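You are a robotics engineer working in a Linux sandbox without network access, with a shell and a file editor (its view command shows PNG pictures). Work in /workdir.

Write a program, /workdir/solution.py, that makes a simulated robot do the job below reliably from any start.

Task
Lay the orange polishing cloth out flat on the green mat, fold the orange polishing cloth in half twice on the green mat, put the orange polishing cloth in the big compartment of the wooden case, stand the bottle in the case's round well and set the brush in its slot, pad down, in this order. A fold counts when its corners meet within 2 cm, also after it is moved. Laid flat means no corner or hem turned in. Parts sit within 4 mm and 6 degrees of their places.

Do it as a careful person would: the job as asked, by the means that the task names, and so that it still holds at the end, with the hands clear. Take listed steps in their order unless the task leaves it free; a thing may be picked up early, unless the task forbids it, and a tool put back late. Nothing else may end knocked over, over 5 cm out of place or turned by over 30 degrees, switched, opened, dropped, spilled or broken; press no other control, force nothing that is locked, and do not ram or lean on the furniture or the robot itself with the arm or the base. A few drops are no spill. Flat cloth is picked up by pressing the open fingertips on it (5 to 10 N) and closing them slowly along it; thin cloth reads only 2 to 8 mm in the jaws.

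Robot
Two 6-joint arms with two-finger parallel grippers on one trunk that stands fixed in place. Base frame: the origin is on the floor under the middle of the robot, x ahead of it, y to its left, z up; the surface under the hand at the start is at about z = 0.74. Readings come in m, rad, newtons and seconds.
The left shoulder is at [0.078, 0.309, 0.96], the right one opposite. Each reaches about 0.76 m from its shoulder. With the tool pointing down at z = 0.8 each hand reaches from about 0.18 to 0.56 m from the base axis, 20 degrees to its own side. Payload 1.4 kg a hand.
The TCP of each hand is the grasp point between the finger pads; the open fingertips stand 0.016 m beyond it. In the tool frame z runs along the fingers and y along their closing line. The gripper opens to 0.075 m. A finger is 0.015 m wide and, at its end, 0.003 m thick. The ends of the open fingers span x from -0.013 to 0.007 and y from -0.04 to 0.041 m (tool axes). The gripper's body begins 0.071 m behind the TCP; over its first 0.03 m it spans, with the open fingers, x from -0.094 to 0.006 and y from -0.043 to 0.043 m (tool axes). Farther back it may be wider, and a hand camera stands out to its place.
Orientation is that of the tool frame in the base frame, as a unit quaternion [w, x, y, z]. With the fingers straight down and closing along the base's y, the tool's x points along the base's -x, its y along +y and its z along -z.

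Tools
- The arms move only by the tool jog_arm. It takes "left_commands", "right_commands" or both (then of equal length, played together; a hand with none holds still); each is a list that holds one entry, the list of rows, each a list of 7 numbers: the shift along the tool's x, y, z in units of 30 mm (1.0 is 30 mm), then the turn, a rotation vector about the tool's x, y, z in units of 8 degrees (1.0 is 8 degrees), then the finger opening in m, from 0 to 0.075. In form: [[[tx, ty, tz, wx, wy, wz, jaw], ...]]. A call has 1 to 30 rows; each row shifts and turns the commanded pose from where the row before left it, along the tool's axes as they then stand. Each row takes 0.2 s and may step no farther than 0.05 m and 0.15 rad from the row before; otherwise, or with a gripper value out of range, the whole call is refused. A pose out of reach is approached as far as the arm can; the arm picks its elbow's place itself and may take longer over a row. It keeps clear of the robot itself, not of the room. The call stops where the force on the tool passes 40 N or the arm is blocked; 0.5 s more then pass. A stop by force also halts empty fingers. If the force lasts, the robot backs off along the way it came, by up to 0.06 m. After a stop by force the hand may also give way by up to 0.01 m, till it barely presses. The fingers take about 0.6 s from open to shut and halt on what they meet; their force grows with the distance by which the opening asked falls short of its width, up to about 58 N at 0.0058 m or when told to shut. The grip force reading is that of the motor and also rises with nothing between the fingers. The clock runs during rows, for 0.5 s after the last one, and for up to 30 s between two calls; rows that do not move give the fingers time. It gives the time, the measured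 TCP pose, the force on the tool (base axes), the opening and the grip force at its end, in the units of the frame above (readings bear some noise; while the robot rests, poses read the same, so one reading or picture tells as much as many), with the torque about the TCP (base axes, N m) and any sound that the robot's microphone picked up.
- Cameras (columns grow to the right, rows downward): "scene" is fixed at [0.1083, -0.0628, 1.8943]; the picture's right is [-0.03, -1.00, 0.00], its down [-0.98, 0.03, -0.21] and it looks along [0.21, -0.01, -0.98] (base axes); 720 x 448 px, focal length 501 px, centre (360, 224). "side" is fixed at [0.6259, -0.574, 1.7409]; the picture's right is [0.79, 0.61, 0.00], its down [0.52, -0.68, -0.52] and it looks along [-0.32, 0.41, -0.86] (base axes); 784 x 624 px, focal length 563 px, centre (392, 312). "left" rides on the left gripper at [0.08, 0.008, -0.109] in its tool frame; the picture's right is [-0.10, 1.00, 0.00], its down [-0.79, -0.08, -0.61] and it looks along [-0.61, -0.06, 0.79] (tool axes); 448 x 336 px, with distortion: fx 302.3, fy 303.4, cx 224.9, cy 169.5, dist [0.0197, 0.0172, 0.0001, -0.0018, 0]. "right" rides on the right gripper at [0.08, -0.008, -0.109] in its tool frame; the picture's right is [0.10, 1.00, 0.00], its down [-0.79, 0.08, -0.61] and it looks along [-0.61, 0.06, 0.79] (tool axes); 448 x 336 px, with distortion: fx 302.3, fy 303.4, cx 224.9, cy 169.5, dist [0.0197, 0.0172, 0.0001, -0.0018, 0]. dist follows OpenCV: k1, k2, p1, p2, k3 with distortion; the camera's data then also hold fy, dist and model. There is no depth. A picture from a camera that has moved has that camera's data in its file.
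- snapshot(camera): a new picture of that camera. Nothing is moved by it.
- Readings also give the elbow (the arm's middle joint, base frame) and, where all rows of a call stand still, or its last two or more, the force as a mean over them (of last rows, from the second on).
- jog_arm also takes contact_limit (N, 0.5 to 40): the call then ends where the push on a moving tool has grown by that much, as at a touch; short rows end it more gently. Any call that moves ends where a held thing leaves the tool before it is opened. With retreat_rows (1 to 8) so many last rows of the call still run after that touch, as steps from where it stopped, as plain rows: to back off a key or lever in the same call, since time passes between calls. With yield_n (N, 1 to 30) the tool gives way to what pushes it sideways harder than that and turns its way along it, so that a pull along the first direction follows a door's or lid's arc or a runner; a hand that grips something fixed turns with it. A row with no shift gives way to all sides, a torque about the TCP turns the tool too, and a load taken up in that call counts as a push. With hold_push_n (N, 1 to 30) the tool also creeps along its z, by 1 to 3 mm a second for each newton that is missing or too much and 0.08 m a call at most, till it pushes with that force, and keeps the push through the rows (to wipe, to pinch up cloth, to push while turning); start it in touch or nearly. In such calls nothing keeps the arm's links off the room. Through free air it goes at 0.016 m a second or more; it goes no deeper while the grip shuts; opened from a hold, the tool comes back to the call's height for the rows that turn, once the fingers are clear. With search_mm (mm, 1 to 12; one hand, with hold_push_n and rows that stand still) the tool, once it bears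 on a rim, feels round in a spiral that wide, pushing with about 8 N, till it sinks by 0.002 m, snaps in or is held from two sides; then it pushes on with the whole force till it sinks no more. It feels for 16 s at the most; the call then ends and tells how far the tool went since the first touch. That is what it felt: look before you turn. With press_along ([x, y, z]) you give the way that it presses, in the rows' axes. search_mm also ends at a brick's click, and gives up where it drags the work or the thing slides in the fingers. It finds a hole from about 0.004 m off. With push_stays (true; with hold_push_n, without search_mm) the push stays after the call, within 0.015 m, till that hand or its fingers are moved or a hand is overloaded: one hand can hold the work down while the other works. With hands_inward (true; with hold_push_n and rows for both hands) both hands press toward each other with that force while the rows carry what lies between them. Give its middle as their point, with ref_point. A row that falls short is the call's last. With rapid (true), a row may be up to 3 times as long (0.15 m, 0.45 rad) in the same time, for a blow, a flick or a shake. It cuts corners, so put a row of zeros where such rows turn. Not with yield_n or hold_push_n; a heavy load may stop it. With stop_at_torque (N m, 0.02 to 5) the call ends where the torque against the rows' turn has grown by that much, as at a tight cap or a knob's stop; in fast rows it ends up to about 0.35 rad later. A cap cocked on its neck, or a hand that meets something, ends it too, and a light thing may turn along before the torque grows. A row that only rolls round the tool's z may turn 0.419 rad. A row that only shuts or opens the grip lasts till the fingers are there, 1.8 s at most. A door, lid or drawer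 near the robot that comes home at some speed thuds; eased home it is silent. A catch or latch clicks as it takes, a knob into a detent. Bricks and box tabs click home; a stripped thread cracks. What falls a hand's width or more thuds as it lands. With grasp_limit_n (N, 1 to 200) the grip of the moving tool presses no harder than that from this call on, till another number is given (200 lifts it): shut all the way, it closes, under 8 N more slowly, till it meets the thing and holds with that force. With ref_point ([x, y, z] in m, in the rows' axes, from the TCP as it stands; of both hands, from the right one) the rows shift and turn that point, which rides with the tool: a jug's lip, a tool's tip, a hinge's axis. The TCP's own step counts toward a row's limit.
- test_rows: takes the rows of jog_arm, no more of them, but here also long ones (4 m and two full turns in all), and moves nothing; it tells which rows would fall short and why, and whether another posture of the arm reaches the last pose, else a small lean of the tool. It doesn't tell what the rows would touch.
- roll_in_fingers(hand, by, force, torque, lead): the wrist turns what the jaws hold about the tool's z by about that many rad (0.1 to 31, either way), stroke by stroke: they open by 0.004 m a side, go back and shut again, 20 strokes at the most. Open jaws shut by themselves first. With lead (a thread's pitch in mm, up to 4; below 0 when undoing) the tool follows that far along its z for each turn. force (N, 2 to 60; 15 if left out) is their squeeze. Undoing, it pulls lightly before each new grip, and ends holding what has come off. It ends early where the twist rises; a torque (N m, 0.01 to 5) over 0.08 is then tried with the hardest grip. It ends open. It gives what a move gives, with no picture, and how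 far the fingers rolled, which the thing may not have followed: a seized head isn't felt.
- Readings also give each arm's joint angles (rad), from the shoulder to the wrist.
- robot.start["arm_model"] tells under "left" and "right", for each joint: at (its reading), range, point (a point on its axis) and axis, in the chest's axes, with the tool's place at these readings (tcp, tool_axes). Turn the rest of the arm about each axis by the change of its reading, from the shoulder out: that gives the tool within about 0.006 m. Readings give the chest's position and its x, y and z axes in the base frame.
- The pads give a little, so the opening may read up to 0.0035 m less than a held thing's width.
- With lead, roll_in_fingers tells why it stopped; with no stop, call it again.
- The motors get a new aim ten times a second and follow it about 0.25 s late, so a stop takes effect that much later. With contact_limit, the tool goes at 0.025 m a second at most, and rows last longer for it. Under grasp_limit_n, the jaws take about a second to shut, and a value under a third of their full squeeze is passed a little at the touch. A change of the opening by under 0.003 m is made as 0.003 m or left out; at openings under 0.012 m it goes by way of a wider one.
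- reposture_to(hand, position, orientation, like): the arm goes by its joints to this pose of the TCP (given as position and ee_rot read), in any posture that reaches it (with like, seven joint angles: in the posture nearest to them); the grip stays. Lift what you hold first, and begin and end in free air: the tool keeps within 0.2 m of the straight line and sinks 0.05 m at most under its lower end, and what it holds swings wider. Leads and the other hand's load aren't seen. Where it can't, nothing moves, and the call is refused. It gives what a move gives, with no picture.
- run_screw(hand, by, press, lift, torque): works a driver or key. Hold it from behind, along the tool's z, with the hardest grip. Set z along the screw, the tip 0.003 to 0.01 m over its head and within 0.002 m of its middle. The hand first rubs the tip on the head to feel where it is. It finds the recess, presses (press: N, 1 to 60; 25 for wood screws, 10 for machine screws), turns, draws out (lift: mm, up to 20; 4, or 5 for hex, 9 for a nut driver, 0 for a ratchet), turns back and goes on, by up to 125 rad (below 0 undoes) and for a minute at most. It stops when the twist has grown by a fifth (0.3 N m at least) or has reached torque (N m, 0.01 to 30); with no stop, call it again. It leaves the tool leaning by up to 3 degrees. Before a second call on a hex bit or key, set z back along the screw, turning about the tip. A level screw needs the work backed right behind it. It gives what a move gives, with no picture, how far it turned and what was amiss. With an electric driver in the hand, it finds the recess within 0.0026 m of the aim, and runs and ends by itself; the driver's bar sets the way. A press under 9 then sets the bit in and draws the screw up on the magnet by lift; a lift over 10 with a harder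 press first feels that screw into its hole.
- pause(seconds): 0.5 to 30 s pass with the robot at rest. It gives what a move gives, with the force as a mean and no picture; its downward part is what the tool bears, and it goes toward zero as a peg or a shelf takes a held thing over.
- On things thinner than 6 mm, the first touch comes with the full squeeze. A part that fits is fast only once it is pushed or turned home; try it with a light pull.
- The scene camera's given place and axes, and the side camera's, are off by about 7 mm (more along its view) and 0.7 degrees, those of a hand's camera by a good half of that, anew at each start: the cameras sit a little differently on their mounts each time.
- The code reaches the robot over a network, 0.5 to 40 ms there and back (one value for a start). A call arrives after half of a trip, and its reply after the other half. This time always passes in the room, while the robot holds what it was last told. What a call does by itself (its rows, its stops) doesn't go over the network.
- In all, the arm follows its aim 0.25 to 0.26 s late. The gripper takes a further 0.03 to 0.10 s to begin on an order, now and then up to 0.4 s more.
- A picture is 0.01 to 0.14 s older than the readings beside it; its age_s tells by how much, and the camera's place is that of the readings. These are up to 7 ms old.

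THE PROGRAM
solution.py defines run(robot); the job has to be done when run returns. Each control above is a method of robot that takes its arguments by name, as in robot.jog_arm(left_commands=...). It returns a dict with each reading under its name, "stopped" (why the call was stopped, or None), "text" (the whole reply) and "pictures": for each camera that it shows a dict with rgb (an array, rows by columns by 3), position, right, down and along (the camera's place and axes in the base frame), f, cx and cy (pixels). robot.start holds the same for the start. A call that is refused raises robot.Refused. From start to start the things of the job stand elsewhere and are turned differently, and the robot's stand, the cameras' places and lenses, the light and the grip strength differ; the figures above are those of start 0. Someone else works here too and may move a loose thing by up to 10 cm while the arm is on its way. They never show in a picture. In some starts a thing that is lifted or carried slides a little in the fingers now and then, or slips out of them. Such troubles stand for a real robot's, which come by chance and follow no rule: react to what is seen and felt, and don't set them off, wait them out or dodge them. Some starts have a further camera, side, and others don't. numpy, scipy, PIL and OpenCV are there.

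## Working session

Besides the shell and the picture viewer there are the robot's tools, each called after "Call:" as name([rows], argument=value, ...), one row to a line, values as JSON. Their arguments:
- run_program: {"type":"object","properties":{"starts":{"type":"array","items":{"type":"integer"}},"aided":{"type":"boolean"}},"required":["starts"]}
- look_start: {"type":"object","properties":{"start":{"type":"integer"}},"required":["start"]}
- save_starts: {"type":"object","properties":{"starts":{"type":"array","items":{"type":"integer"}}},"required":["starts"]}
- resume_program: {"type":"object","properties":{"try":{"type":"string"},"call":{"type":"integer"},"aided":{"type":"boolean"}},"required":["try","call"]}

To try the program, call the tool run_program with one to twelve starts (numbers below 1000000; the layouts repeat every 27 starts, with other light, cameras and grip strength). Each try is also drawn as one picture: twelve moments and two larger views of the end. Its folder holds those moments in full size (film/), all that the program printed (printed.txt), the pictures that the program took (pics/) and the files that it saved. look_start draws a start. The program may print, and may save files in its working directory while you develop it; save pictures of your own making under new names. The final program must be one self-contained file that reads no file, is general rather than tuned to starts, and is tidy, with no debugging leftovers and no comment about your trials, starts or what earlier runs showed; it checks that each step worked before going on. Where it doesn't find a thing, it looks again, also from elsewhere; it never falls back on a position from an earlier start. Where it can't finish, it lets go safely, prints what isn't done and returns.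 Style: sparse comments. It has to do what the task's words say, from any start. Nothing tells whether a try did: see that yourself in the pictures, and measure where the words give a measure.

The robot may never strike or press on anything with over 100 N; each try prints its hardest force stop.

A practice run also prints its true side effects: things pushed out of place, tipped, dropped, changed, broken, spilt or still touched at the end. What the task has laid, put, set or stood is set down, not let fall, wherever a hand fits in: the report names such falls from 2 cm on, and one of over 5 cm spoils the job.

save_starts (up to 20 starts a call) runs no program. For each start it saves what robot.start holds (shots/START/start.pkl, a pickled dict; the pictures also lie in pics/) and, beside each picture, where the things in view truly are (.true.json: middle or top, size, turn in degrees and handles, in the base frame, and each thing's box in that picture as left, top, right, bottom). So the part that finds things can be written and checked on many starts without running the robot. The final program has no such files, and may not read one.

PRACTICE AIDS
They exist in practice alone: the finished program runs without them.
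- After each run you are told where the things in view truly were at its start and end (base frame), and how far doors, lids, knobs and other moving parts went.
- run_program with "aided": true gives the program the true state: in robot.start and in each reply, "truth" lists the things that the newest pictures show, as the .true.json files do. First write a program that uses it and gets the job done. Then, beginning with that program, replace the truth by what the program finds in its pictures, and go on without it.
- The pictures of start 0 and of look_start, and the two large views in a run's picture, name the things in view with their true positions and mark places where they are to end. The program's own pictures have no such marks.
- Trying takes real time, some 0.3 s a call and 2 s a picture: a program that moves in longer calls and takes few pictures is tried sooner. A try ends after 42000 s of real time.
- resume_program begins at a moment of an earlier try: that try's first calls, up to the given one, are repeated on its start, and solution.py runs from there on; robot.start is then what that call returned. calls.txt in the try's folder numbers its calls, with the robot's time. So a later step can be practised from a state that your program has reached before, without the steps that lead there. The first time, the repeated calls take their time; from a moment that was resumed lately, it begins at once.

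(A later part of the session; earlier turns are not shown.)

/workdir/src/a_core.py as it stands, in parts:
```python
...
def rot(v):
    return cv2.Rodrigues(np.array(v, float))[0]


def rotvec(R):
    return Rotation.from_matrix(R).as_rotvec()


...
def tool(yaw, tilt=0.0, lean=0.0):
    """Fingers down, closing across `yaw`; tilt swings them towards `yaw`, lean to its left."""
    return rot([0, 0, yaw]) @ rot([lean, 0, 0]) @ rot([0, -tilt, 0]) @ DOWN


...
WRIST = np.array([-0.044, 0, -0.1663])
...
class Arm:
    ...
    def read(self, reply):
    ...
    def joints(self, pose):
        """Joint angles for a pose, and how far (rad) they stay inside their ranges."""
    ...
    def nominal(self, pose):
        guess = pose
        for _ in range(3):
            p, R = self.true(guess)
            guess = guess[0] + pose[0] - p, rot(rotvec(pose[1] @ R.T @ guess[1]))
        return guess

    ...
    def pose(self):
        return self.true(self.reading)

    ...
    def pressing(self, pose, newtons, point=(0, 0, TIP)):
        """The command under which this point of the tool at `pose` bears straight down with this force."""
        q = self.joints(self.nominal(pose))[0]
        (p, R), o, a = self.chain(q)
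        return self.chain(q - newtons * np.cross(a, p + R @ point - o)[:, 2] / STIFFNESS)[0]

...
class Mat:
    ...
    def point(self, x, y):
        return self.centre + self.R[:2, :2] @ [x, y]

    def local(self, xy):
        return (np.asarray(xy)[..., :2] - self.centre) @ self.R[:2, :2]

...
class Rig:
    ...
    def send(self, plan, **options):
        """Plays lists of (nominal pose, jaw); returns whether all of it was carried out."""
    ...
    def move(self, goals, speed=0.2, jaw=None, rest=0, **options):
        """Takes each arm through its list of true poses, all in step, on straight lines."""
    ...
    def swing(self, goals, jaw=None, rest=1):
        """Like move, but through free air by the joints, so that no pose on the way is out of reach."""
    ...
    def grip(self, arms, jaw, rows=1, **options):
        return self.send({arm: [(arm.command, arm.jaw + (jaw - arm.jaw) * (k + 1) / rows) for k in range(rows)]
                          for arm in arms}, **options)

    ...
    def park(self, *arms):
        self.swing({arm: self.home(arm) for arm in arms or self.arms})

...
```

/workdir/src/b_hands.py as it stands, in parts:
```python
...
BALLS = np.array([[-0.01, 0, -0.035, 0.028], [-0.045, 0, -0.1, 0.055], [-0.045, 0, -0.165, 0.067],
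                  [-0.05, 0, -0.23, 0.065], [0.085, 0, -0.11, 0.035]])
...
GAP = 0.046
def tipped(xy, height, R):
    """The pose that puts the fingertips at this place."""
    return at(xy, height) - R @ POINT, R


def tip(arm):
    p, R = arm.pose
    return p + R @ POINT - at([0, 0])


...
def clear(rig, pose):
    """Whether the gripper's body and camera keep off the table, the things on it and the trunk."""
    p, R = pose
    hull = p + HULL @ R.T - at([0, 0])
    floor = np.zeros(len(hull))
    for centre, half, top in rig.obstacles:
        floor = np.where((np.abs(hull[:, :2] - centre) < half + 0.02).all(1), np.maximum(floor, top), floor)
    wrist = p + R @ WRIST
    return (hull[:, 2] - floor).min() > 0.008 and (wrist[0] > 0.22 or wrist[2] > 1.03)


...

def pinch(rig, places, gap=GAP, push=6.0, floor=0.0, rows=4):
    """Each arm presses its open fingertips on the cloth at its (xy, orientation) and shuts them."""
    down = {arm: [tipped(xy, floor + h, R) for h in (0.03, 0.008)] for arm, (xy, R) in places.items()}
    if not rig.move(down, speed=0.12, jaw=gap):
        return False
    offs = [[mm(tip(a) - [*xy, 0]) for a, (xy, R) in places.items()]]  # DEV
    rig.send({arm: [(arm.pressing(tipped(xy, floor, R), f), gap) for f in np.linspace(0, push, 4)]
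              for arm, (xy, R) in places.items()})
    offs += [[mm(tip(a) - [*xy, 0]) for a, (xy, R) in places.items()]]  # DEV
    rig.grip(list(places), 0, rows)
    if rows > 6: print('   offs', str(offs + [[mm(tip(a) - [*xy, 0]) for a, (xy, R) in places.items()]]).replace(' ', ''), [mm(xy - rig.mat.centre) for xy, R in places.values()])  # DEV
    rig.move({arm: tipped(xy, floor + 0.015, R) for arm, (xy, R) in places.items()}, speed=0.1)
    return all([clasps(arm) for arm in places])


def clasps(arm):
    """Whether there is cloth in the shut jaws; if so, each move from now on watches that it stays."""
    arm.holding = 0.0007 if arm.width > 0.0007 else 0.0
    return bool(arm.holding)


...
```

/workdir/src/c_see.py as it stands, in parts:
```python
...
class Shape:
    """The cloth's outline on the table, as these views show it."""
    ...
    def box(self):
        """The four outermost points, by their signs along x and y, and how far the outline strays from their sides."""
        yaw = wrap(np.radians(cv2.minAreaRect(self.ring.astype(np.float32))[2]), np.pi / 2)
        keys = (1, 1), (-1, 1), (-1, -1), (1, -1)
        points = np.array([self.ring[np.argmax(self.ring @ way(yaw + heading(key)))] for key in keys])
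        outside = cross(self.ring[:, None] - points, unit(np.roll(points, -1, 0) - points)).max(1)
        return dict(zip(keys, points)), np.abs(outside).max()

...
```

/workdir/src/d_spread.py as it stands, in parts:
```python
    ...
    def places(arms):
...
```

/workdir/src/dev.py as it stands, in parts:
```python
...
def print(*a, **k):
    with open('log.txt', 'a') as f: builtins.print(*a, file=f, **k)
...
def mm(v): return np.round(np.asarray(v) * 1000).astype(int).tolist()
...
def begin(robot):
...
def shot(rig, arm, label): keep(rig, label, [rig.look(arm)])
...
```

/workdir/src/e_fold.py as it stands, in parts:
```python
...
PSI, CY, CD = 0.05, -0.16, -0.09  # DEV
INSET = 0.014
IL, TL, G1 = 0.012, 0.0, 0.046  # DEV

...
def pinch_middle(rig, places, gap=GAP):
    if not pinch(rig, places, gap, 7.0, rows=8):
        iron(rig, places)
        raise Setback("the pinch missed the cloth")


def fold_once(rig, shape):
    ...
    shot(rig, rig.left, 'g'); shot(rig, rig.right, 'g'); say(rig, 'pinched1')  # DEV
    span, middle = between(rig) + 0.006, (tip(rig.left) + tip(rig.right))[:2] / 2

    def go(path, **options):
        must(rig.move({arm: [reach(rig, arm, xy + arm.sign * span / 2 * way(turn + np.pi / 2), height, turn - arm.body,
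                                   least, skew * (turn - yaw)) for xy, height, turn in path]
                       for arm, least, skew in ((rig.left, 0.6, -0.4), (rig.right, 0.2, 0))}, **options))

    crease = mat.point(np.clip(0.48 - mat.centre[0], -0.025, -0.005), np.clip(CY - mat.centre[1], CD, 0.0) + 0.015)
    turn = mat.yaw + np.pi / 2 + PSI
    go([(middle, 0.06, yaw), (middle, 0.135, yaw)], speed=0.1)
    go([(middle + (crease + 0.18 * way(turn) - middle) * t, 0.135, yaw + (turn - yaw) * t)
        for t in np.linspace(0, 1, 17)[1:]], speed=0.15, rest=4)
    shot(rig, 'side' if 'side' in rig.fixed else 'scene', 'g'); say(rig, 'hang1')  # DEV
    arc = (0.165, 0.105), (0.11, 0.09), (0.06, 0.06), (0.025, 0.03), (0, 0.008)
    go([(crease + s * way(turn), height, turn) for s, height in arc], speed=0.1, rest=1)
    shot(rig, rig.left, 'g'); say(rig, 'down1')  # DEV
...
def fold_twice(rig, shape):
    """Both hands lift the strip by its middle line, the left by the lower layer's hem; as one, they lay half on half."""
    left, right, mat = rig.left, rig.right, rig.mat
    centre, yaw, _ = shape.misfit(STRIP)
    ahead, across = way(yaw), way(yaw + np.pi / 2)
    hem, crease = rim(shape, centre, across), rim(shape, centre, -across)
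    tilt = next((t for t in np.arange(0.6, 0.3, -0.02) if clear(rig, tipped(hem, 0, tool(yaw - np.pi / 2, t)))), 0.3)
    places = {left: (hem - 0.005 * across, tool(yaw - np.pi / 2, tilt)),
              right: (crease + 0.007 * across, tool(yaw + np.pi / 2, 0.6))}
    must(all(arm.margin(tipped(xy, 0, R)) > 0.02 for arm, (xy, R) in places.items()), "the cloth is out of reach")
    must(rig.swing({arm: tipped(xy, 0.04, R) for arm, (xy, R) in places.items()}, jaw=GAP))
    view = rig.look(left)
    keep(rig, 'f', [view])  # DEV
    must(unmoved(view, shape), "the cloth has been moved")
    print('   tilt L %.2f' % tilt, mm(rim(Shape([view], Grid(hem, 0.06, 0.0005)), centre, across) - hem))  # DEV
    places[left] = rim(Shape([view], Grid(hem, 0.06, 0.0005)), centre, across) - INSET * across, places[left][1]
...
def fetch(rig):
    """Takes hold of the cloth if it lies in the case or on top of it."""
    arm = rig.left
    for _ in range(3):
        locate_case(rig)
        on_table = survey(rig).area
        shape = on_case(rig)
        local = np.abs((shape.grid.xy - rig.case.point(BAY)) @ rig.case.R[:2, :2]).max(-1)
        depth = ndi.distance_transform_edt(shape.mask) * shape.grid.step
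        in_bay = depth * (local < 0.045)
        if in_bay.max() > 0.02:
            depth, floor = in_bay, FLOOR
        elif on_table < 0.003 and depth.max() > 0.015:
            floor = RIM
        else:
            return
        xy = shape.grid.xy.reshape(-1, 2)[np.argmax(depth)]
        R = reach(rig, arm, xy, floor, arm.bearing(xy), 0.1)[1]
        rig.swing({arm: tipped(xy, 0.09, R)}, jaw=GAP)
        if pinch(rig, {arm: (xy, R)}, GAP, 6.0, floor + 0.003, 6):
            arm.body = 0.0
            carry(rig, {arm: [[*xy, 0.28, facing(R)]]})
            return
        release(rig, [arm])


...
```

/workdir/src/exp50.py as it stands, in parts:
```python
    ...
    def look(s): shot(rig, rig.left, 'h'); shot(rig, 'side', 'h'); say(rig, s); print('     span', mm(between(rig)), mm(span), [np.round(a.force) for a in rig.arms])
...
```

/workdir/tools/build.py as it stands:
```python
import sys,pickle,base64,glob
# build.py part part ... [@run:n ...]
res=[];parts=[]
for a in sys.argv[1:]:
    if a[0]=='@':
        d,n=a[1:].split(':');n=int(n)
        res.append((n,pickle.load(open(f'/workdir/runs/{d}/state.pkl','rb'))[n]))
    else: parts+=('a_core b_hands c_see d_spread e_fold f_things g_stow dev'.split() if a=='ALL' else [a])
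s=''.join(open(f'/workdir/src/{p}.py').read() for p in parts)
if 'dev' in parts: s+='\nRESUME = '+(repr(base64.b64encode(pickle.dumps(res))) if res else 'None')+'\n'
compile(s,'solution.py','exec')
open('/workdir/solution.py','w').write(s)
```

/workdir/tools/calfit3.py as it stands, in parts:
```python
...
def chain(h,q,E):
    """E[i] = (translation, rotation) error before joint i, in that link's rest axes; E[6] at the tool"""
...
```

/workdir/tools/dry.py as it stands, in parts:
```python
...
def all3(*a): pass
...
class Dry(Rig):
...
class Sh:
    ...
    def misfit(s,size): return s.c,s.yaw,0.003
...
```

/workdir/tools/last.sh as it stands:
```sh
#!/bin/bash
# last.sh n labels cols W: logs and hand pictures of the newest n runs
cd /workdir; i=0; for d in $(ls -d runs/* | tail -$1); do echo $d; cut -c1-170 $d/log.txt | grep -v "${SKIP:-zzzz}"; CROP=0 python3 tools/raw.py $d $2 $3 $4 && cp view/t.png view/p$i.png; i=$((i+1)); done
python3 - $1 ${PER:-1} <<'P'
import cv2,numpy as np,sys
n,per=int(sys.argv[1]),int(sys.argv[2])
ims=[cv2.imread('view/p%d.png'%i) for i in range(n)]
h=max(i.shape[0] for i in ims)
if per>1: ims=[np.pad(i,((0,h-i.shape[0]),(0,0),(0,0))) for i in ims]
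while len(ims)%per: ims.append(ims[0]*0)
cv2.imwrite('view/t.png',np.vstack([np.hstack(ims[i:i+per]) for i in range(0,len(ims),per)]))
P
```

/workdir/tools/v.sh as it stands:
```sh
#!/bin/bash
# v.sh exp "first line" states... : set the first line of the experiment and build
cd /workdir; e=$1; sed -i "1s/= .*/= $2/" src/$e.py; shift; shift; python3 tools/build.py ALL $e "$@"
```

Call:
resume_program(try="038_start11", call=135, aided=true)

```text
start 11: the program ran to its end; ended at 242 s after 31 calls; force stops 0; side effects: care cloth is still touched; picture: runs/083_start11/film.png
truly, at the start (base frame, m): orange polishing cloth middle [0.415, -0.523, 0.706], its own corners [[0.407, -0.431, 0.752], [0.432, -0.469, 0.741], [0.438, -0.526, 0.598], [0.376, -0.551, 0.62]], 15% lying open; green mat top [0.475, -0.105, 0.74], turned -90.0 degrees; big compartment of the wooden case top [0.435, 0.248, 0.75], turned -90.0 degrees; cleaner bottle middle [0.444, 0.488, 0.789], turned -121.0 degrees; record brush middle [0.399, 0.382, 0.76], turned -81.0 degrees; cleaning job tray middle [0.435, 0.26, 0.747], turned -90.0 degrees; wooden case middle [0.435, 0.218, 0.758], turned -90.0 degrees
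truly, at the end (base frame, m): orange polishing cloth middle [0.462, 0.034, 0.833], its own corners [[0.595, 0.056, 0.786], [0.343, 0.042, 0.765], [0.33, 0.002, 0.802], [0.574, 0.04, 0.772]], 17% lying open; green mat top [0.475, -0.105, 0.74], turned -90.0 degrees; big compartment of the wooden case top [0.435, 0.248, 0.75], turned -90.0 degrees; cleaner bottle middle [0.444, 0.488, 0.789], turned -121.0 degrees; record brush middle [0.399, 0.382, 0.76], turned -81.0 degrees; wooden case middle [0.435, 0.218, 0.758], turned -90.0 degrees; cleaning job tray middle [0.435, 0.26, 0.747], turned -90.0 degrees
truly, parts that move: channel one fader slides from 0 (shut) to 70 (open) mm: 0 at the start, 0 to 0 on the way, 0 at the end; channel two fader slides from 0 (shut) to 70 (open) mm: 8 at the start, 8 to 8 on the way, 8 at the end
```

```bash
cd /workdir; SKIP='unmoved\|case\|tool l\|tool r' tools/last.sh 1 h 6 266
```

```text
runs/083_start11
[137 221s] flat open 0.98 top 8 [[119,-96,8],[123,158,1],[-133,160,1],[-132,-88,1]] w [0, 0]
   offs [[[-3,-2,13],[3,-4,9]],[[-3,-1,1],[3,-4,2]],[[-2,-2,1],[2,-3,2]]] [[-5, 147], [-4, -67]]
[146 232s] pinched1 open 0.79 top 29 [[98,-93,7],[101,162,1],[-102,167,1],[-113,-81,1]] w [19, 19]
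[148 232s] p open 0.79 top 29 [[98,-93,7],[101,162,1],[-102,167,1],[-113,-81,1]] w [19, 19]
     span 212 218 [array([-2.,  1., -0.]), array([ 1., -0., -1.])]
[151 234s] up open 0.66 top 65 [[85,-89,8],[83,162,1],[-83,170,1],[-96,-80,1]] w [19, 19]
     span 213 218 [array([ 2., -0., -0.]), array([ 0.,  0., -0.])]
[154 235s] up open 0.29 top 111 [[35,-93,9],[37,159,1],[-20,169,8],[-49,-76,1]] w [19, 19]
     span 215 218 [array([ 0., -0., -1.]), array([ 0., -0., -0.])]
[157 236s] up open 0.15 top 147 [[14,-92,29],[16,158,21],[-16,169,44],[-5,-78,19]] w [19, 19]
     span 214 218 [array([ 0.,  0., -0.]), array([ 0.,  0., -2.])]
[160 238s] turn open 0.14 top 152 [[69,-40,37],[-53,178,20],[-82,177,49],[46,-33,25]] w [19, 19]
     span 215 218 [array([-0.,  1., -0.]), array([4., 2., 1.])]
[163 240s] turn open 0.15 top 156 [[110,37,43],[-98,177,23],[-129,158,55],[85,34,30]] w [19, 19]
     span 211 218 [array([ 1.,  0., -2.]), array([-7., -2., -1.])]
[166 242s] turn open 0.17 top 159 [[120,161,46],[-132,147,25],[-145,107,62],[99,145,32]] w [19, 19]
     span 209 218 [array([ 2., -1., -0.]), array([-1.,  1.,  0.])]
```

View /workdir/view/t.png

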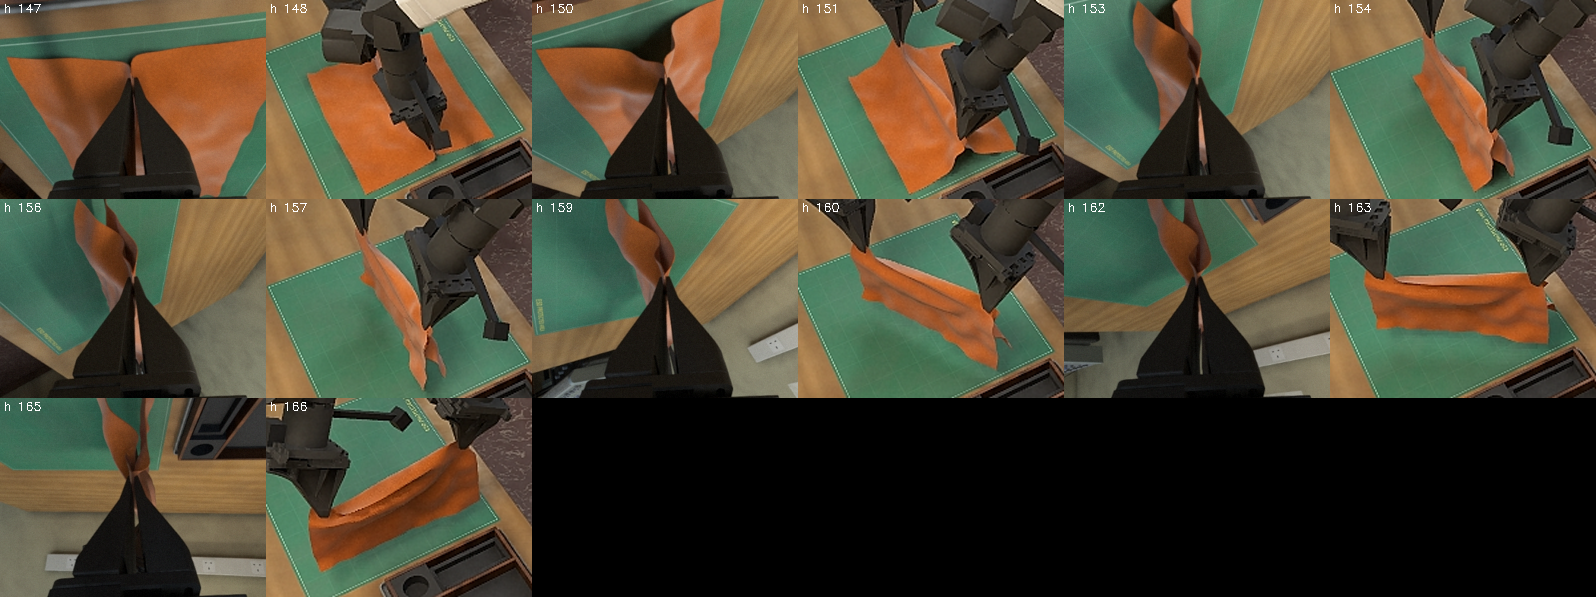

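```bash
cd /workdir; python3 - <<'E'
s=open('src/b_hands.py').read()
a=s.index("def pinch(rig"); b=s.index("def clasps")
s=s[:a]+'''EASE, LIGHT = 0.026, -1.5  # DEV


def pinch(rig, places, gap=GAP, push=6.0, floor=0.0, ease=False):
    """Each arm presses its open fingertips on the cloth at its (xy, orientation) and shuts them.
    With `ease` they stop pressing once the ridge stands, which keeps it in their middle."""
    def bear(steps):
        rig.send({arm: [(arm.pressing(tipped(xy, floor, R), force), jaw) for force, jaw in steps]
                  for arm, (xy, R) in places.items()})
        offs.append([mm(tip(a) - [*xy, 0]) + [round(1000 * a.pose[1][2, 1])] for a, (xy, R) in places.items()])  # DEV

    offs = []  # DEV
    down = {arm: [tipped(xy, floor + h, R) for h in (0.03, 0.008)] for arm, (xy, R) in places.items()}
    if not rig.move(down, speed=0.12, jaw=gap):
        return False
    bear([(force, gap) for force in np.linspace(0, push, 4)])
    if ease:
        rest = gap - EASE
        bear([(push, jaw) for jaw in np.linspace(gap, rest, 6)[1:]] + [(LIGHT, rest)] * 3)
        bear([(LIGHT, jaw) for jaw in np.linspace(rest, 0, 5)[1:]])
        print('   offs', str(offs).replace(' ', ''), [mm(xy - rig.mat.centre) for xy, R in places.values()])  # DEV
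    else:
        rig.grip(list(places), 0, 4)
    rig.move({arm: tipped(xy, floor + 0.015, R) for arm, (xy, R) in places.items()}, speed=0.1)
    return all([clasps(arm) for arm in places])


'''+s[b:]
open('src/b_hands.py','w').write(s)
s=open('src/e_fold.py').read()
s=s.replace("pinch(rig, places, gap, 7.0, rows=8)","pinch(rig, places, gap, 7.0, ease=True)").replace("floor + 0.003, 6)","floor + 0.003)")
open('src/e_fold.py','w').write(s)
E
tools/v.sh exp49 "0.012, 0.0, 0.046" $(cat tools/flat.txt)
```

```text
(no output)
```

Call:
resume_program(try="038_start11", call=135, aided=true)

```text
start 11: the program ran to its end; ended at 265 s after 25 calls; force stops 0; side effects: none; picture: runs/084_start11/film.png
truly, at the start (base frame, m): orange polishing cloth middle [0.415, -0.523, 0.706], its own corners [[0.407, -0.431, 0.752], [0.432, -0.469, 0.741], [0.438, -0.526, 0.598], [0.376, -0.551, 0.62]], 15% lying open; green mat top [0.475, -0.105, 0.74], turned -90.0 degrees; big compartment of the wooden case top [0.435, 0.248, 0.75], turned -90.0 degrees; cleaner bottle middle [0.444, 0.488, 0.789], turned -121.0 degrees; record brush middle [0.399, 0.382, 0.76], turned -81.0 degrees; cleaning job tray middle [0.435, 0.26, 0.747], turned -90.0 degrees; wooden case middle [0.435, 0.218, 0.758], turned -90.0 degrees
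truly, at the end (base frame, m): orange polishing cloth middle [0.473, -0.106, 0.743], its own corners [[0.605, -0.058, 0.75], [0.352, -0.037, 0.741], [0.349, -0.043, 0.741], [0.595, -0.053, 0.742]], 48% lying open; green mat top [0.475, -0.105, 0.74], turned -90.0 degrees; big compartment of the wooden case top [0.435, 0.248, 0.75], turned -90.0 degrees; cleaner bottle middle [0.444, 0.488, 0.789], turned -121.0 degrees; record brush middle [0.399, 0.382, 0.76], turned -81.0 degrees; cleaning job tray middle [0.435, 0.26, 0.747], turned -90.0 degrees; wooden case middle [0.435, 0.218, 0.758], turned -90.0 degrees; channel one fader middle [0.434, -0.747, 0.789], slid to 0.0 (shut 0.0, open 0.07); channel two fader middle [0.431, -0.778, 0.789], slid to 0.008 (shut 0.0, open 0.07)
truly, parts that move: channel one fader slides from 0 (shut) to 70 (open) mm: 0 at the start, 0 to 0 on the way, 0 at the end; channel two fader slides from 0 (shut) to 70 (open) mm: 8 at the start, 8 to 8 on the way, 8 at the end
```

Call:
resume_program(try="036_start8", call=144, aided=true)

```text
start 8: the program ran to its end; ended at 267 s after 16 calls; force stops 0; side effects: care cloth is still touched; picture: runs/085_start8/film.png
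truly, at the start (base frame, m): orange polishing cloth middle [0.462, -0.385, 0.754], its own corners [[0.44, -0.281, 0.741], [0.469, -0.356, 0.741], [0.56, -0.476, 0.741], [0.374, -0.395, 0.741]], 35% lying open; green mat top [0.425, -0.055, 0.74], turned -90.0 degrees; big compartment of the wooden case top [0.385, 0.298, 0.75], turned -90.0 degrees; cleaner bottle middle [0.453, 0.543, 0.789], turned -13.0 degrees; record brush middle [0.349, 0.432, 0.76], turned -81.0 degrees; cleaning job tray middle [0.385, 0.31, 0.747], turned -90.0 degrees; wooden case middle [0.385, 0.268, 0.758], turned -90.0 degrees
truly, at the end (base frame, m): orange polishing cloth middle [0.419, -0.044, 0.764], its own corners [[0.288, -0.022, 0.741], [0.296, 0.005, 0.741], [0.545, 0.011, 0.741], [0.537, 0.005, 0.741]], 36% lying open; green mat top [0.425, -0.055, 0.74], turned -90.0 degrees; big compartment of the wooden case top [0.385, 0.298, 0.75], turned -90.0 degrees; cleaner bottle middle [0.453, 0.543, 0.789], turned -13.0 degrees; record brush middle [0.349, 0.432, 0.76], turned -81.0 degrees; wooden case middle [0.385, 0.268, 0.758], turned -90.0 degrees; cleaning job tray middle [0.385, 0.31, 0.747], turned -90.0 degrees
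truly, parts that move: channel one fader slides from 0 (shut) to 70 (open) mm: 0 at the start, 0 to 0 on the way, 0 at the end; channel two fader slides from 0 (shut) to 70 (open) mm: 8 at the start, 8 to 8 on the way, 8 at the end; channel three fader slides from 0 (shut) to 70 (open) mm: 4 at the start, 4 to 4 on the way, 4 at the end; channel four fader slides from 0 (shut) to 70 (open) mm: 0 at the start, 0 to 0 on the way, 0 at the end; channel five fader slides from 0 (shut) to 70 (open) mm: 8 at the start, 8 to 8 on the way, 8 at the end
```

```bash
cd /workdir; SKIP='unmoved\|case\|down\|extents' tools/last.sh 2 g 5 300
```

```text
runs/084_start11
   tool left -1.57 0.05
   tool right -1.57 0.15
   offs [[[-2,-2,1,-5],[2,-5,1,-2]],[[-1,-1,3,1],[6,3,6,12]],[[1,-2,5,8],[7,3,5,15]]] [[-5, 147], [-4, -67]]
[147 238s] pinched1 open 0.86 top 27 [[105,-94,6],[103,161,1],[-118,160,1],[-112,-90,1]] w [19, 16]
[150 246s] hang1 open 0.14 top 158 [[119,150,43],[-131,148,36],[-139,134,36],[110,139,30]] w [19, 16]
   ! 156 left hand out of reach, approached as far as the arm can: row 1 (row 1: the arm would meet the other arm; short by 0.005 m and 0.0 rad)
[159 264s] fold_once [68, 7, 70] open 0.48 top 19 [[130,47,10],[-123,68,1],[-126,62,1],[120,52,2]] w [256, 250]
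   PAIRS [14, 7, 7, 14]
runs/085_start8
   tool left -1.58 0.00
   tool right -1.43 0.25
   offs [[[-3,0,-1,-10],[3,-1,2,2]],[[1,1,1,5],[1,3,5,2]],[[3,-1,2,9],[2,3,5,7]]] [[-3, 146], [-5, -65]]
[156 257s] pinched1 open 0.85 top 27 [[-109,166,1],[106,157,1],[101,-95,1],[-112,-90,2]] w [19, 19]
[159 265s] hang1 open 0.17 top 162 [[-110,108,30],[-121,129,39],[115,96,49],[112,76,41]] w [19, 19]
   ! 160 left hand out of reach, approached as far as the arm can: row 9 (row 9: the arm would meet the robot's body; short by 0.014 m and 0.0 rad)
  setback fold_once a move was cut short
EXC <run_path>.Setback: a move was cut short [('main', 1919)]
```

View /workdir/view/t.png

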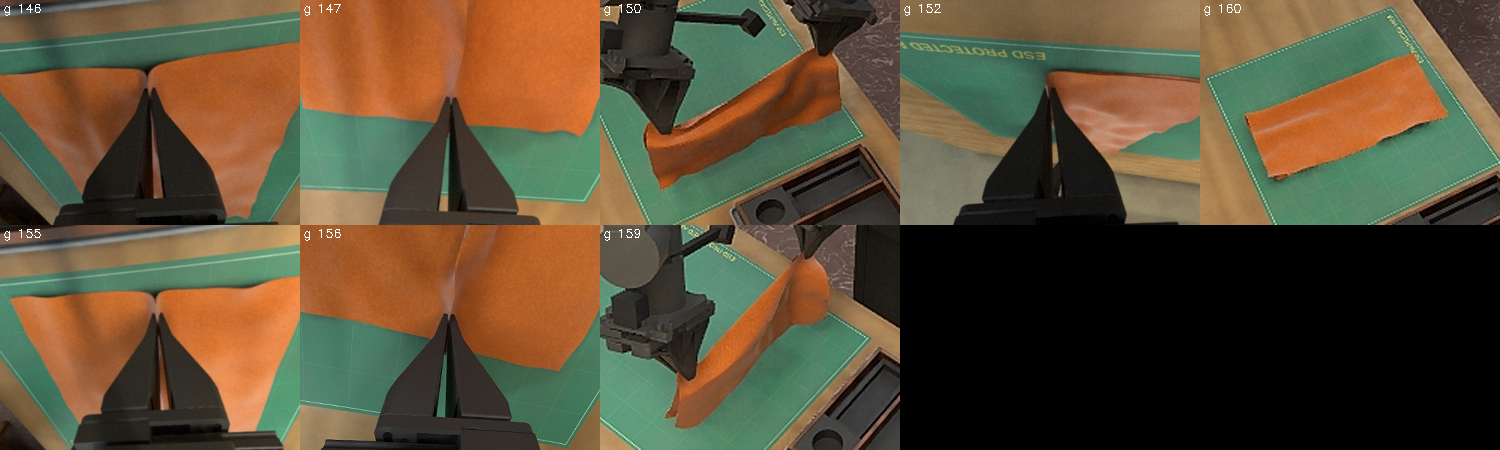

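```bash
cd /workdir; cat > src/exp51.py <<'E'
def main(robot):
    global LIMIT
    LIMIT = 3000
    rig = begin(robot)
    rig.park(); L = rig.left
    rig.swing({L: tipped([0.36, 0.0], 0.1, tool(0, 0.4))})
    first = True
    for yaw, tilt, y, h in product((0, -0.4), (0.3, 0.6), (0.05, -0.05, -0.1, -0.15), (0.01, 0.13)):
        poses = [L.command] + [L.nominal(tipped([x, y], h, tool(yaw, tilt))) for x in np.arange(0.38, 0.235, -0.005)]
        rows = [[*(R0.T @ (p - p0) / 0.03), *(np.degrees(rotvec(R0.T @ R)) / 8), 0.0] for (p0, R0), (p, R) in zip(poses, poses[1:])]
        r = rig.robot.test_rows(left_commands=[np.array(rows).tolist()[:30]])
        t = r['text']
        if first: print(t[:500]); first = False
        m = re.search(r"row (\d+): ([^;]*)", t)
        if m:
            p, R = poses[int(m.group(1))]
            piv = L.chain(L.joints((p, R))[0])[1]
            print(yaw, tilt, y, h, 'x', 385 - 5 * int(m.group(1)), m.group(2)[-22:], 'cam', mm(p + R @ BALLS[4, :3]), 'wr', mm(p + R @ BALLS[3, :3]), 'j4', mm(piv[3]))
        else: print(yaw, tilt, y, h, t[:60])
E
python3 tools/build.py ALL exp51 $(cat tools/flat.txt)
```

```text
(no output)
```

Call:
resume_program(try="036_start8", call=144, aided=true)

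```text
start 8: the program ran to its end; ended at 241 s after 34 calls; force stops 0; side effects: none; picture: runs/086_start8/film.png
truly, at the start (base frame, m): orange polishing cloth middle [0.462, -0.385, 0.754], its own corners [[0.44, -0.281, 0.741], [0.469, -0.356, 0.741], [0.56, -0.476, 0.741], [0.374, -0.395, 0.741]], 35% lying open; green mat top [0.425, -0.055, 0.74], turned -90.0 degrees; big compartment of the wooden case top [0.385, 0.298, 0.75], turned -90.0 degrees; cleaner bottle middle [0.453, 0.543, 0.789], turned -13.0 degrees; record brush middle [0.349, 0.432, 0.76], turned -81.0 degrees; cleaning job tray middle [0.385, 0.31, 0.747], turned -90.0 degrees; wooden case middle [0.385, 0.268, 0.758], turned -90.0 degrees
truly, at the end (base frame, m): orange polishing cloth middle [0.421, -0.023, 0.741], its own corners [[0.294, 0.104, 0.743], [0.547, 0.102, 0.741], [0.545, -0.15, 0.741], [0.292, -0.147, 0.741]], 99% lying open; green mat top [0.425, -0.055, 0.74], turned -90.0 degrees; big compartment of the wooden case top [0.385, 0.298, 0.75], turned -90.0 degrees; cleaner bottle middle [0.453, 0.543, 0.789], turned -13.0 degrees; record brush middle [0.349, 0.432, 0.76], turned -81.0 degrees; wooden case middle [0.385, 0.268, 0.758], turned -90.0 degrees; cleaning job tray middle [0.385, 0.31, 0.747], turned -90.0 degrees; channel one fader middle [0.384, -0.697, 0.789], slid to 0.0 (shut 0.0, open 0.07); channel two fader middle [0.381, -0.728, 0.789], slid to 0.008 (shut 0.0, open 0.07); channel three fader middle [0.366, -0.755, 0.789], slid to 0.004 (shut 0.0, open 0.07); channel four fader middle [0.351, -0.781, 0.789], slid to 0.0 (shut 0.0, open 0.07); channel five fader middle [0.347, -0.812, 0.789], slid to 0.008 (shut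 0.0, open 0.07)
truly, parts that move: channel one fader slides from 0 (shut) to 70 (open) mm: 0 at the start, 0 to 0 on the way, 0 at the end; channel two fader slides from 0 (shut) to 70 (open) mm: 8 at the start, 8 to 8 on the way, 8 at the end; channel three fader slides from 0 (shut) to 70 (open) mm: 4 at the start, 4 to 4 on the way, 4 at the end; channel four fader slides from 0 (shut) to 70 (open) mm: 0 at the start, 0 to 0 on the way, 0 at the end; channel five fader slides from 0 (shut) to 70 (open) mm: 8 at the start, 8 to 8 on the way, 8 at the end
```

```bash
cd /workdir; d=$(ls -d runs/* | tail -1); cut -c1-300 $d/log.txt; cat tools/dry.py
```

```text
left hand would fall short: row 17, 18, 19, 20, 21, 22, 23, 24, 25, 26, 27, 28, 29, 30 (row 17: the arm would meet the robot's body; short by 0.007 m and 0.0 rad; no clear posture reaches the last pose from here; it does with the tool turned by [0.0, 0.262, -0.017] rad about the base axes)
0 0.3 0.05 0.01 x 300  meet the robot's body cam [178, 34, 846] wr [263, 46, 1005] j4 [266, 58, 1015]
0 0.3 0.05 0.13 every row is in reach
0 0.3 -0.05 0.01 x 305  meet the robot's body cam [181, -68, 849] wr [267, -54, 1007] j4 [274, -43, 1017]
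0 0.3 -0.05 0.13 every row is in reach
0 0.3 -0.1 0.01 x 305  meet the robot's body cam [180, -118, 850] wr [267, -104, 1008] j4 [275, -93, 1018]
0 0.3 -0.1 0.13 every row is in reach
0 0.3 -0.15 0.01 x 305  meet the robot's body cam [179, -169, 852] wr [266, -153, 1009] j4 [275, -144, 1020]
0 0.3 -0.15 0.13 x 380 pose from this posture cam [255, -166, 971] wr [341, -152, 1129] j4 [337, -125, 1132]
0 0.6 0.05 0.01 x 325  meet the robot's body cam [180, 31, 811] wr [215, 46, 988] j4 [229, 69, 1000]
0 0.6 0.05 0.13 every row is in reach
0 0.6 -0.05 0.01 x 325  meet the robot's body cam [178, -70, 813] wr [214, -54, 990] j4 [234, -33, 1004]
0 0.6 -0.05 0.13 every row is in reach
0 0.6 -0.1 0.01 x 330  meet the robot's body cam [182, -121, 815] wr [219, -104, 991] j4 [241, -84, 1005]
0 0.6 -0.1 0.13 every row is in reach
0 0.6 -0.15 0.01 x 330  meet the robot's body cam [181, -171, 816] wr [218, -154, 992] j4 [242, -135, 1007]
0 0.6 -0.15 0.13 every row is in reach
-0.4 0.3 0.05 0.01 x 295  meet the robot's body cam [181, 78, 845] wr [260, 54, 1005] j4 [259, 65, 1014]
-0.4 0.3 0.05 0.13 every row is in reach
-0.4 0.3 -0.05 0.01 x 295  meet the robot's body cam [178, -24, 847] wr [259, -46, 1007] j4 [261, -35, 1016]
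-0.4 0.3 -0.05 0.13 every row is in reach
-0.4 0.3 -0.1 0.01 x 295  meet the robot's body cam [178, -74, 848] wr [259, -96, 1008] j4 [262, -85, 1017]
-0.4 0.3 -0.1 0.13 every row is in reach
-0.4 0.3 -0.15 0.01 x 295  meet the robot's body cam [177, -124, 849] wr [258, -146, 1009] j4 [263, -135, 1018]
-0.4 0.3 -0.15 0.13 x 380 pose from this posture cam [263, -122, 969] wr [343, -144, 1129] j4 [338, -123, 1134]
-0.4 0.6 0.05 0.01 x 315  meet the robot's body cam [180, 86, 810] wr [212, 83, 988] j4 [217, 101, 995]
-0.4 0.6 0.05 0.13 every row is in reach
-0.4 0.6 -0.05 0.01 x 315  meet the robot's body cam [177, -16, 812] wr [211, -17, 989] j4 [223, 2, 998]
-0.4 0.6 -0.05 0.13 every row is in reach
-0.4 0.6 -0.1 0.01 x 320  meet the robot's body cam [181, -67, 813] wr [216, -67, 990] j4 [230, -48, 999]
-0.4 0.6 -0.1 0.13 every row is in reach
-0.4 0.6 -0.15 0.01 x 320  meet the robot's body cam [181, -118, 814] wr [216, -117, 991] j4 [231, -99, 1001]
-0.4 0.6 -0.15 0.13 every row is in reach
import sys,pickle,numpy as np,re
src=''.join(open(f'/workdir/src/{p}.py').read() for p in 'a_core b_hands c_see d_spread e_fold f_things g_stow'.split())
exec(src)
import builtins
notes=[]
def print(*a): notes.append(' '.join(map(str,a)).strip())
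def all3(*a): pass
def keep(*a,**k): pass
def unmoved(*a): return True
def must(ok,what=''):
    if not ok: notes.append('MUST '+what)
start=pickle.load(open('/workdir/shots/0/start.pkl','rb'))
class RB: pass
rb=RB(); rb.start=start
MATS=[(0.475,-0.155),(0.525,-0.155),(0.525,-0.005),(0.475,0.045),(0.475,-0.105),(0.425,-0.055),(0.525,-0.105),(0.475,-0.005),(0.525,-0.055),(0.475,-0.055),(0.425,-0.105),(0.425,-0.005),(0.575,-0.055)]
log=[]; cur=[]; full={}
def say(rig,what,*a,**k):
    if cur:
        c=np.array(cur); full[what]=c; log.append((what,c[:,0].min(),c[:,1].min(),c[:,2].min(),c[:,3].min())); cur.clear()
class Dry(Rig):
    def send(s,plan,**o):
        for i in range(max(map(len,plan.values()))):
            for a,st in plan.items():
                a.command,a.jaw=st[min(i,len(st)-1)]; a.reading=a.command; a.width=max(a.jaw,0.002)
            cur.append([*(a.joints(a.command)[1] if a in plan else 9 for a in s.arms),apart({a:a.aim for a in s.arms}),min(clear(s,raised(a.aim,0.006+max(0,-(a.aim[0]+a.aim[1]@POINT)[2]+TABLE))) for a in s.arms)])
        return True
class Sh:
    def __init__(s,c,yaw,size):
        s.c,s.yaw=np.array(c),yaw; h=np.array(size)/2
        t=np.linspace(-1,1,30); s.ring=s.c+np.vstack([np.c_[t*h[0],0*t+k*h[1]] for k in(1,-1)]+[np.c_[0*t+k*h[0],t*h[1]] for k in (1,-1)])@rot([0,0,yaw])[:2,:2].T
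    def misfit(s,size): return s.c,s.yaw,0.003
def setup(m):
    rig=Dry(rb); rig.mat=Mat(np.array(m),0.0); rig.case=Case(at(np.array(m)+[-0.04,0.323]))
    rig.obstacles=[(np.array(m)+[-0.04,0.365],np.array([0.0975,0.1675]),0.035)]
    rig.park(); cur.clear(); log.clear(); notes.clear()
    return rig
def chain_all(m,only=''):
    rig=setup(m); marks={}
    global say
    old=say
    def say(rig,what,*a,**k):
        marks[what]=(tip(rig.left)+tip(rig.right))[:2]/2; old(rig,what)
    fold_once(rig,Sh(rig.mat.point(-0.008,lane(rig)),0,FLAT)); back_off(rig,rig.arms); rig.park(); say(rig,'free1')
    c=marks['down1']+way(PSI+np.pi/2)*(0.0625-0.015)+0.007*way(PSI)
    s=Sh(c,PSI,STRIP); notes.append('strip %s'%np.round(1000*(np.abs(rig.mat.local(s.ring)).max(0)-MAT_HALF)))
    fold_twice(rig,s); back_off(rig,rig.arms); rig.park(); say(rig,'free2')
    c=marks['down2']+way(PSI)*(0.0625-0.018)+0.0095*way(PSI+np.pi/2)
    s=Sh(c,PSI,SQUARE); notes.append('sq %s'%np.round(1000*(np.abs(rig.mat.local(s.ring)).max(0)-MAT_HALF)))
    pack(rig,s); back_off(rig,rig.arms); rig.park(); say(rig,'free3')
    say=old
    builtins.print(m,'; '.join(notes))
    bad=['%s L%.2f R%.2f a%d%s'%(w,min(l,.99),min(r,.99),1000*a,'' if c else ' X') for w,l,r,a,c in log if min(l,r)<0.095 or a<0.012 or not c]
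    if bad: builtins.print('      ',' | '.join(bad))
if __name__=='__main__':
    for a in sys.argv[1:]: exec(a)
    for m in MATS:
        try: chain_all(m)
        except TypeError: builtins.print(m,'FAIL',notes)
```

```bash
cd /workdir; python3 - <<'E'
s=open('src/b_hands.py').read()
s=s.replace("""    wrist = p + R @ WRIST
    return (hull[:, 2] - floor).min() > 0.008 and (wrist[0] > 0.22 or wrist[2] > 1.03)""","""    wrist, lens = p + R @ WRIST, p + R @ BALLS[4, :3]
    return ((hull[:, 2] - floor).min() > 0.008 and (wrist[0] > 0.22 or wrist[2] > 1.03)
            and (lens[0] > 0.2 or lens[2] > 0.93 or abs(lens[1]) > 0.38))""")
s=s.replace("EASE, LIGHT = 0.026, -1.5","EASE, LIGHT = 0.027, 0.3")
open('src/b_hands.py','w').write(s)
s=open('src/e_fold.py').read()
s=s.replace("((rig.left, 0.6, -0.4), (rig.right, 0.2, 0))","((rig.left, CL, SK), (rig.right, 0.2, SR))").replace("IL, TL, G1 = 0.012, 0.0, 0.046","IL, TL, G1, CL, SK, SR, CX = 0.011, 0.35, 0.046, 0.6, -0.4, 0, 0.008")
s=s.replace("np.clip(0.48 - mat.centre[0], -0.025, -0.005)","np.clip(0.47 - mat.centre[0], -0.025, CX)")
open('src/e_fold.py','w').write(s)
s=open('tools/dry.py').read()
s=s.replace("    def misfit(s,size)","    def box(s): return {k:s.c+rot([0,0,s.yaw])[:2,:2]@(np.array(k)*0.125) for k in product((1,-1),repeat=2)},0\n    def misfit(s,size)")
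s=s.replace("def all3(*a): pass","def all3(*a): pass\ndef shot(*a): pass\nlast=[]\ndef Shape(*a): return last[-1]")
s=s.replace("s.c,s.yaw=np.array(c),yaw;","s.c,s.yaw=np.array(c),yaw; last.append(s);")
s=s.replace("class Dry(Rig):","class Dry(Rig):\n    def look(s,c): pass")
s=s.replace("notes.append(' '.join(map(str,a)).strip())","notes.append(' '.join(map(str,a)).strip()) if 'offs' not in a[0] else 0")
s=s.replace("builtins.print(m,'; '.join(notes))","builtins.print(m,'; '.join(notes).replace('tool ','').replace(' [0, 0]','') if V else '',end=' ')").replace("if bad: builtins.print('      ',' | '.join(bad))","builtins.print('##',' | '.join(bad))").replace("notes=[]","notes=[]; V=1")
open('tools/dry.py','w').write(s)
E
python3 tools/dry.py | cut -c1-220 & python3 tools/dry.py V=0 CL=0.45 > /tmp/o2; wait; cat /tmp/o2
```

```text
Traceback (most recent call last):
  File "/workdir/tools/dry.py", line 62, in <module>
    try: chain_all(m)
         ~~~~~~~~~^^^
  File "/workdir/tools/dry.py", line 48, in chain_all
    fold_once(rig,Sh(rig.mat.point(-0.008,lane(rig)),0,FLAT)); back_off(rig,rig.arms); rig.park(); say(rig,'free1')
    ~~~~~~~~~^^^^^^^^^^^^^^^^^^^^^^^^^^^^^^^^^^^^^^^^^^^^^^^^
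  File "<string>", line 1205, in fold_once
  File "<string>", line 1186, in pinch_middle
  File "<string>", line 731, in pinch
  File "<string>", line 725, in bear
NameError: name 'mm' is not defined. Did you mean: 'm'?
Traceback (most recent call last):
  File "/workdir/tools/dry.py", line 62, in <module>
    try: chain_all(m)
         ~~~~~~~~~^^^
  File "/workdir/tools/dry.py", line 48, in chain_all
    fold_once(rig,Sh(rig.mat.point(-0.008,lane(rig)),0,FLAT)); back_off(rig,rig.arms); rig.park(); say(rig,'free1')
    ~~~~~~~~~^^^^^^^^^^^^^^^^^^^^^^^^^^^^^^^^^^^^^^^^^^^^^^^^
  File "<string>", line 1205, in fold_once
  File "<string>", line 1186, in pinch_middle
  File "<string>", line 731, in pinch
  File "<string>", line 725, in bear
NameError: name 'mm' is not defined. Did you mean: 'm'?
```

```bash
cd /workdir; sed -i 's/^def shot(\*a): pass/def shot(*a): pass\ndef mm(v): return np.round(np.asarray(v)*1000).astype(int).tolist()/' tools/dry.py
python3 tools/dry.py | cut -c1-220 & python3 tools/dry.py V=0 CL=0.45 > /tmp/o2; wait; cat /tmp/o2
```

```text
(0.475, -0.155) left -1.57 0.35; right -1.57 0.00; strip [-22. -54.]; tilt L 0.44; sq [-33. -55.]; tilt pack 0.10 ## 
(0.525, -0.155) left -1.57 0.45; right -1.57 0.00; strip [ -2. -54.]; tilt L 0.44; sq [-13. -55.]; tilt pack 0.20 ## both L0.06 R0.33 a22
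(0.525, -0.005) left -1.57 0.35; right -1.42 0.00; strip [ -2. -84.]; tilt L 0.44; sq [-13. -89.]; tilt pack 0.00 ## 
(0.475, 0.045) left -1.57 0.35; right -1.42 0.00; strip [-22. -84.]; tilt L 0.44; sq [-33. -89.]; tilt pack 0.00 ## 
(0.475, -0.105) left -1.57 0.35; right -1.57 0.00; strip [ -22. -104.]; tilt L 0.44; sq [ -33. -105.]; tilt pack 0.10 ## 
(0.425, -0.055) left -1.57 0.35; right -1.42 0.00; strip [ -9. -84.]; tilt L 0.44; sq [-78. -89.]; tilt pack 0.00 ## free1 L0.26 R0.12 a32 X
(0.525, -0.105) left -1.57 0.35; right -1.57 0.00; strip [  -2. -104.]; tilt L 0.44; sq [ -13. -105.]; tilt pack 0.20 ## both L0.06 R0.33 a22
(0.475, -0.005) left -1.57 0.35; right -1.42 0.00; strip [-22. -84.]; tilt L 0.44; sq [-33. -89.]; tilt pack 0.00 ## 
(0.525, -0.055) left -1.57 0.35; right -1.42 0.00; strip [ -2. -84.]; tilt L 0.44; sq [-13. -89.]; tilt pack 0.15 ## 
(0.475, -0.055) left -1.57 0.35; right -1.42 0.00; strip [-22. -84.]; tilt L 0.44; sq [-33. -89.]; tilt pack 0.05 ## 
(0.425, -0.105) left -1.57 0.35; right -1.57 0.00; strip [  -9. -104.]; tilt L 0.44; sq [ -78. -105.]; tilt pack 0.10 ## free1 L0.21 R0.14 a27 X
(0.425, -0.005) left -1.57 0.35; right -1.42 0.00; strip [ -9. -84.]; tilt L 0.44; sq [-78. -89.]; tilt pack 0.00 ## down1 L0.48 R0.13 a22 X | free1 L0.31 R0.10 a29 X
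(0.575, -0.055) left -1.42 0.45; right -1.57 0.15; strip [ -2. -84.]; MUST the cloth is out of reach; tilt L 0.44; sq [-13. -89.]; tilt pack 0.30 ## pinched1 L0.10 R0.02 a66 | both L-2.03 R0.16 a22 | hang2 L-0.62 R0.25 a
(0.475, -0.155)  ## 
(0.525, -0.155)  ## both L0.06 R0.33 a22
(0.525, -0.005)  ## free1 L0.23 R0.13 a10
(0.475, 0.045)  ## 
(0.475, -0.105)  ## 
(0.425, -0.055)  ## free1 L0.24 R0.12 a32 X
(0.525, -0.105)  ## both L0.06 R0.33 a22
(0.475, -0.005)  ## 
(0.525, -0.055)  ## 
(0.475, -0.055)  ## 
(0.425, -0.105)  ## free1 L0.19 R0.14 a27 X
(0.425, -0.005)  ## free1 L0.31 R0.10 a26 X
(0.575, -0.055)  ## pinched1 L0.10 R0.02 a66 | down1 L0.14 R0.14 a1 | free1 L0.13 R0.14 a1 | both L-2.03 R0.16 a22 | hang2 L-0.62 R0.25 a23
```

```bash
cd /workdir; python3 - <<'E'
s=open('src/e_fold.py').read()
s=s.replace("clear(rig, tipped(hem, 0, tool(yaw - np.pi / 2, t)))), 0.3)\n    places = {left: (hem - 0.005 * across,","clear(rig, tipped(hem - INSET * across, 0, tool(yaw - np.pi / 2, t)))), 0.3)\n    places = {left: (hem - INSET * across,")
open('src/e_fold.py','w').write(s)
E
for cy in -0.09 -0.07 -0.05; do for psi in 0 0.05; do echo $cy $psi; python3 tools/dry.py V=0 CY=$cy PSI=$psi "MATS=[(0.575,-0.055),(0.525,-0.105)]" | cut -c1-200; done; done
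```

```text
-0.09 0
(0.575, -0.055)  ## pinched1 L0.10 R0.02 a66 | both L-0.69 R0.15 a22 | hang2 L-0.01 R0.21 a23
(0.525, -0.105)  ## 
-0.09 0.05
(0.575, -0.055)  ## pinched1 L0.10 R0.02 a66 | both L-0.11 R0.11 a22 | hang2 L0.06 R0.18 a23
(0.525, -0.105)  ## 
-0.07 0
(0.575, -0.055)  ## pinched1 L0.10 R0.02 a66 | both L-0.11 R0.12 a22 | hang2 L0.06 R0.19 a23
(0.525, -0.105)  ## 
-0.07 0.05
(0.575, -0.055)  ## pinched1 L0.10 R0.02 a66 | both L0.02 R0.09 a22 | hang2 L0.09 R0.14 a23
(0.525, -0.105)  ## 
-0.05 0
(0.575, -0.055)  ## pinched1 L0.10 R0.02 a66 | both L0.01 R0.10 a22 | hang2 L0.07 R0.15 a23
(0.525, -0.105)  ## 
-0.05 0.05
(0.575, -0.055)  ## pinched1 L0.10 R0.02 a66 | down1 L0.43 R0.09 a34 | free1 L0.31 R0.09 a25 | both L0.06 R0.06 a22
(0.525, -0.105)  ## 
```

```bash
cd /workdir; python3 - <<'E'
s=open('src/e_fold.py').read()
s=s.replace("    crease = mat.point(np.clip(0.47 - mat.centre[0], -0.025, CX), np.clip(CY - mat.centre[1], CD, 0.0) + 0.015)\n",
"""    handy = np.array([0.47, np.interp(mat.centre[0], (0.515, 0.575), (-0.145, -0.04))])
    crease = mat.point(*np.clip(mat.local(handy), (-0.025, -0.075), (0.008, 0.015)))
""").replace("0.046, 0.6, -0.4, 0, 0.008","0.046, 0.55, -0.4, 0, 0.008")
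open('src/e_fold.py','w').write(s)
E
python3 tools/build.py ALL exp40 $(cat tools/flat.txt)
```

```text
(no output)
```

Call:
resume_program(try="038_start0", call=97, aided=true)

```text
start 0: the program ran to its end; ended at 289 s after 75 calls; force stops 0; side effects: none; picture: runs/087_start0/film.png
truly, at the start (base frame, m): orange polishing cloth middle [0.447, -0.444, 0.756], its own corners [[0.411, -0.342, 0.741], [0.452, -0.416, 0.741], [0.53, -0.51, 0.741], [0.487, -0.414, 0.741]], 26% lying open; green mat top [0.475, -0.155, 0.74], turned -90.0 degrees; big compartment of the wooden case top [0.435, 0.198, 0.75], turned -90.0 degrees; cleaner bottle middle [0.5, 0.435, 0.789], turned -43.0 degrees; record brush middle [0.399, 0.332, 0.76], turned -81.0 degrees; cleaning job tray middle [0.435, 0.21, 0.747], turned -90.0 degrees; wooden case middle [0.435, 0.168, 0.758], turned -90.0 degrees
truly, at the end (base frame, m): orange polishing cloth middle [0.418, 0.199, 0.756], its own corners [[0.458, 0.273, 0.753], [0.483, 0.254, 0.751], [0.442, 0.273, 0.766], [0.493, 0.24, 0.751]], 27% lying open; green mat top [0.475, -0.155, 0.74], turned -90.0 degrees; big compartment of the wooden case top [0.435, 0.198, 0.75], turned -90.0 degrees; cleaner bottle middle [0.5, 0.435, 0.789], turned -43.0 degrees; record brush middle [0.399, 0.332, 0.76], turned -81.0 degrees; wooden case middle [0.435, 0.168, 0.758], turned -90.0 degrees; cleaning job tray middle [0.435, 0.21, 0.747], turned -90.0 degrees
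truly, parts that move: channel one fader slides from 0 (shut) to 70 (open) mm: 0 at the start, 0 to 0 on the way, 0 at the end
```

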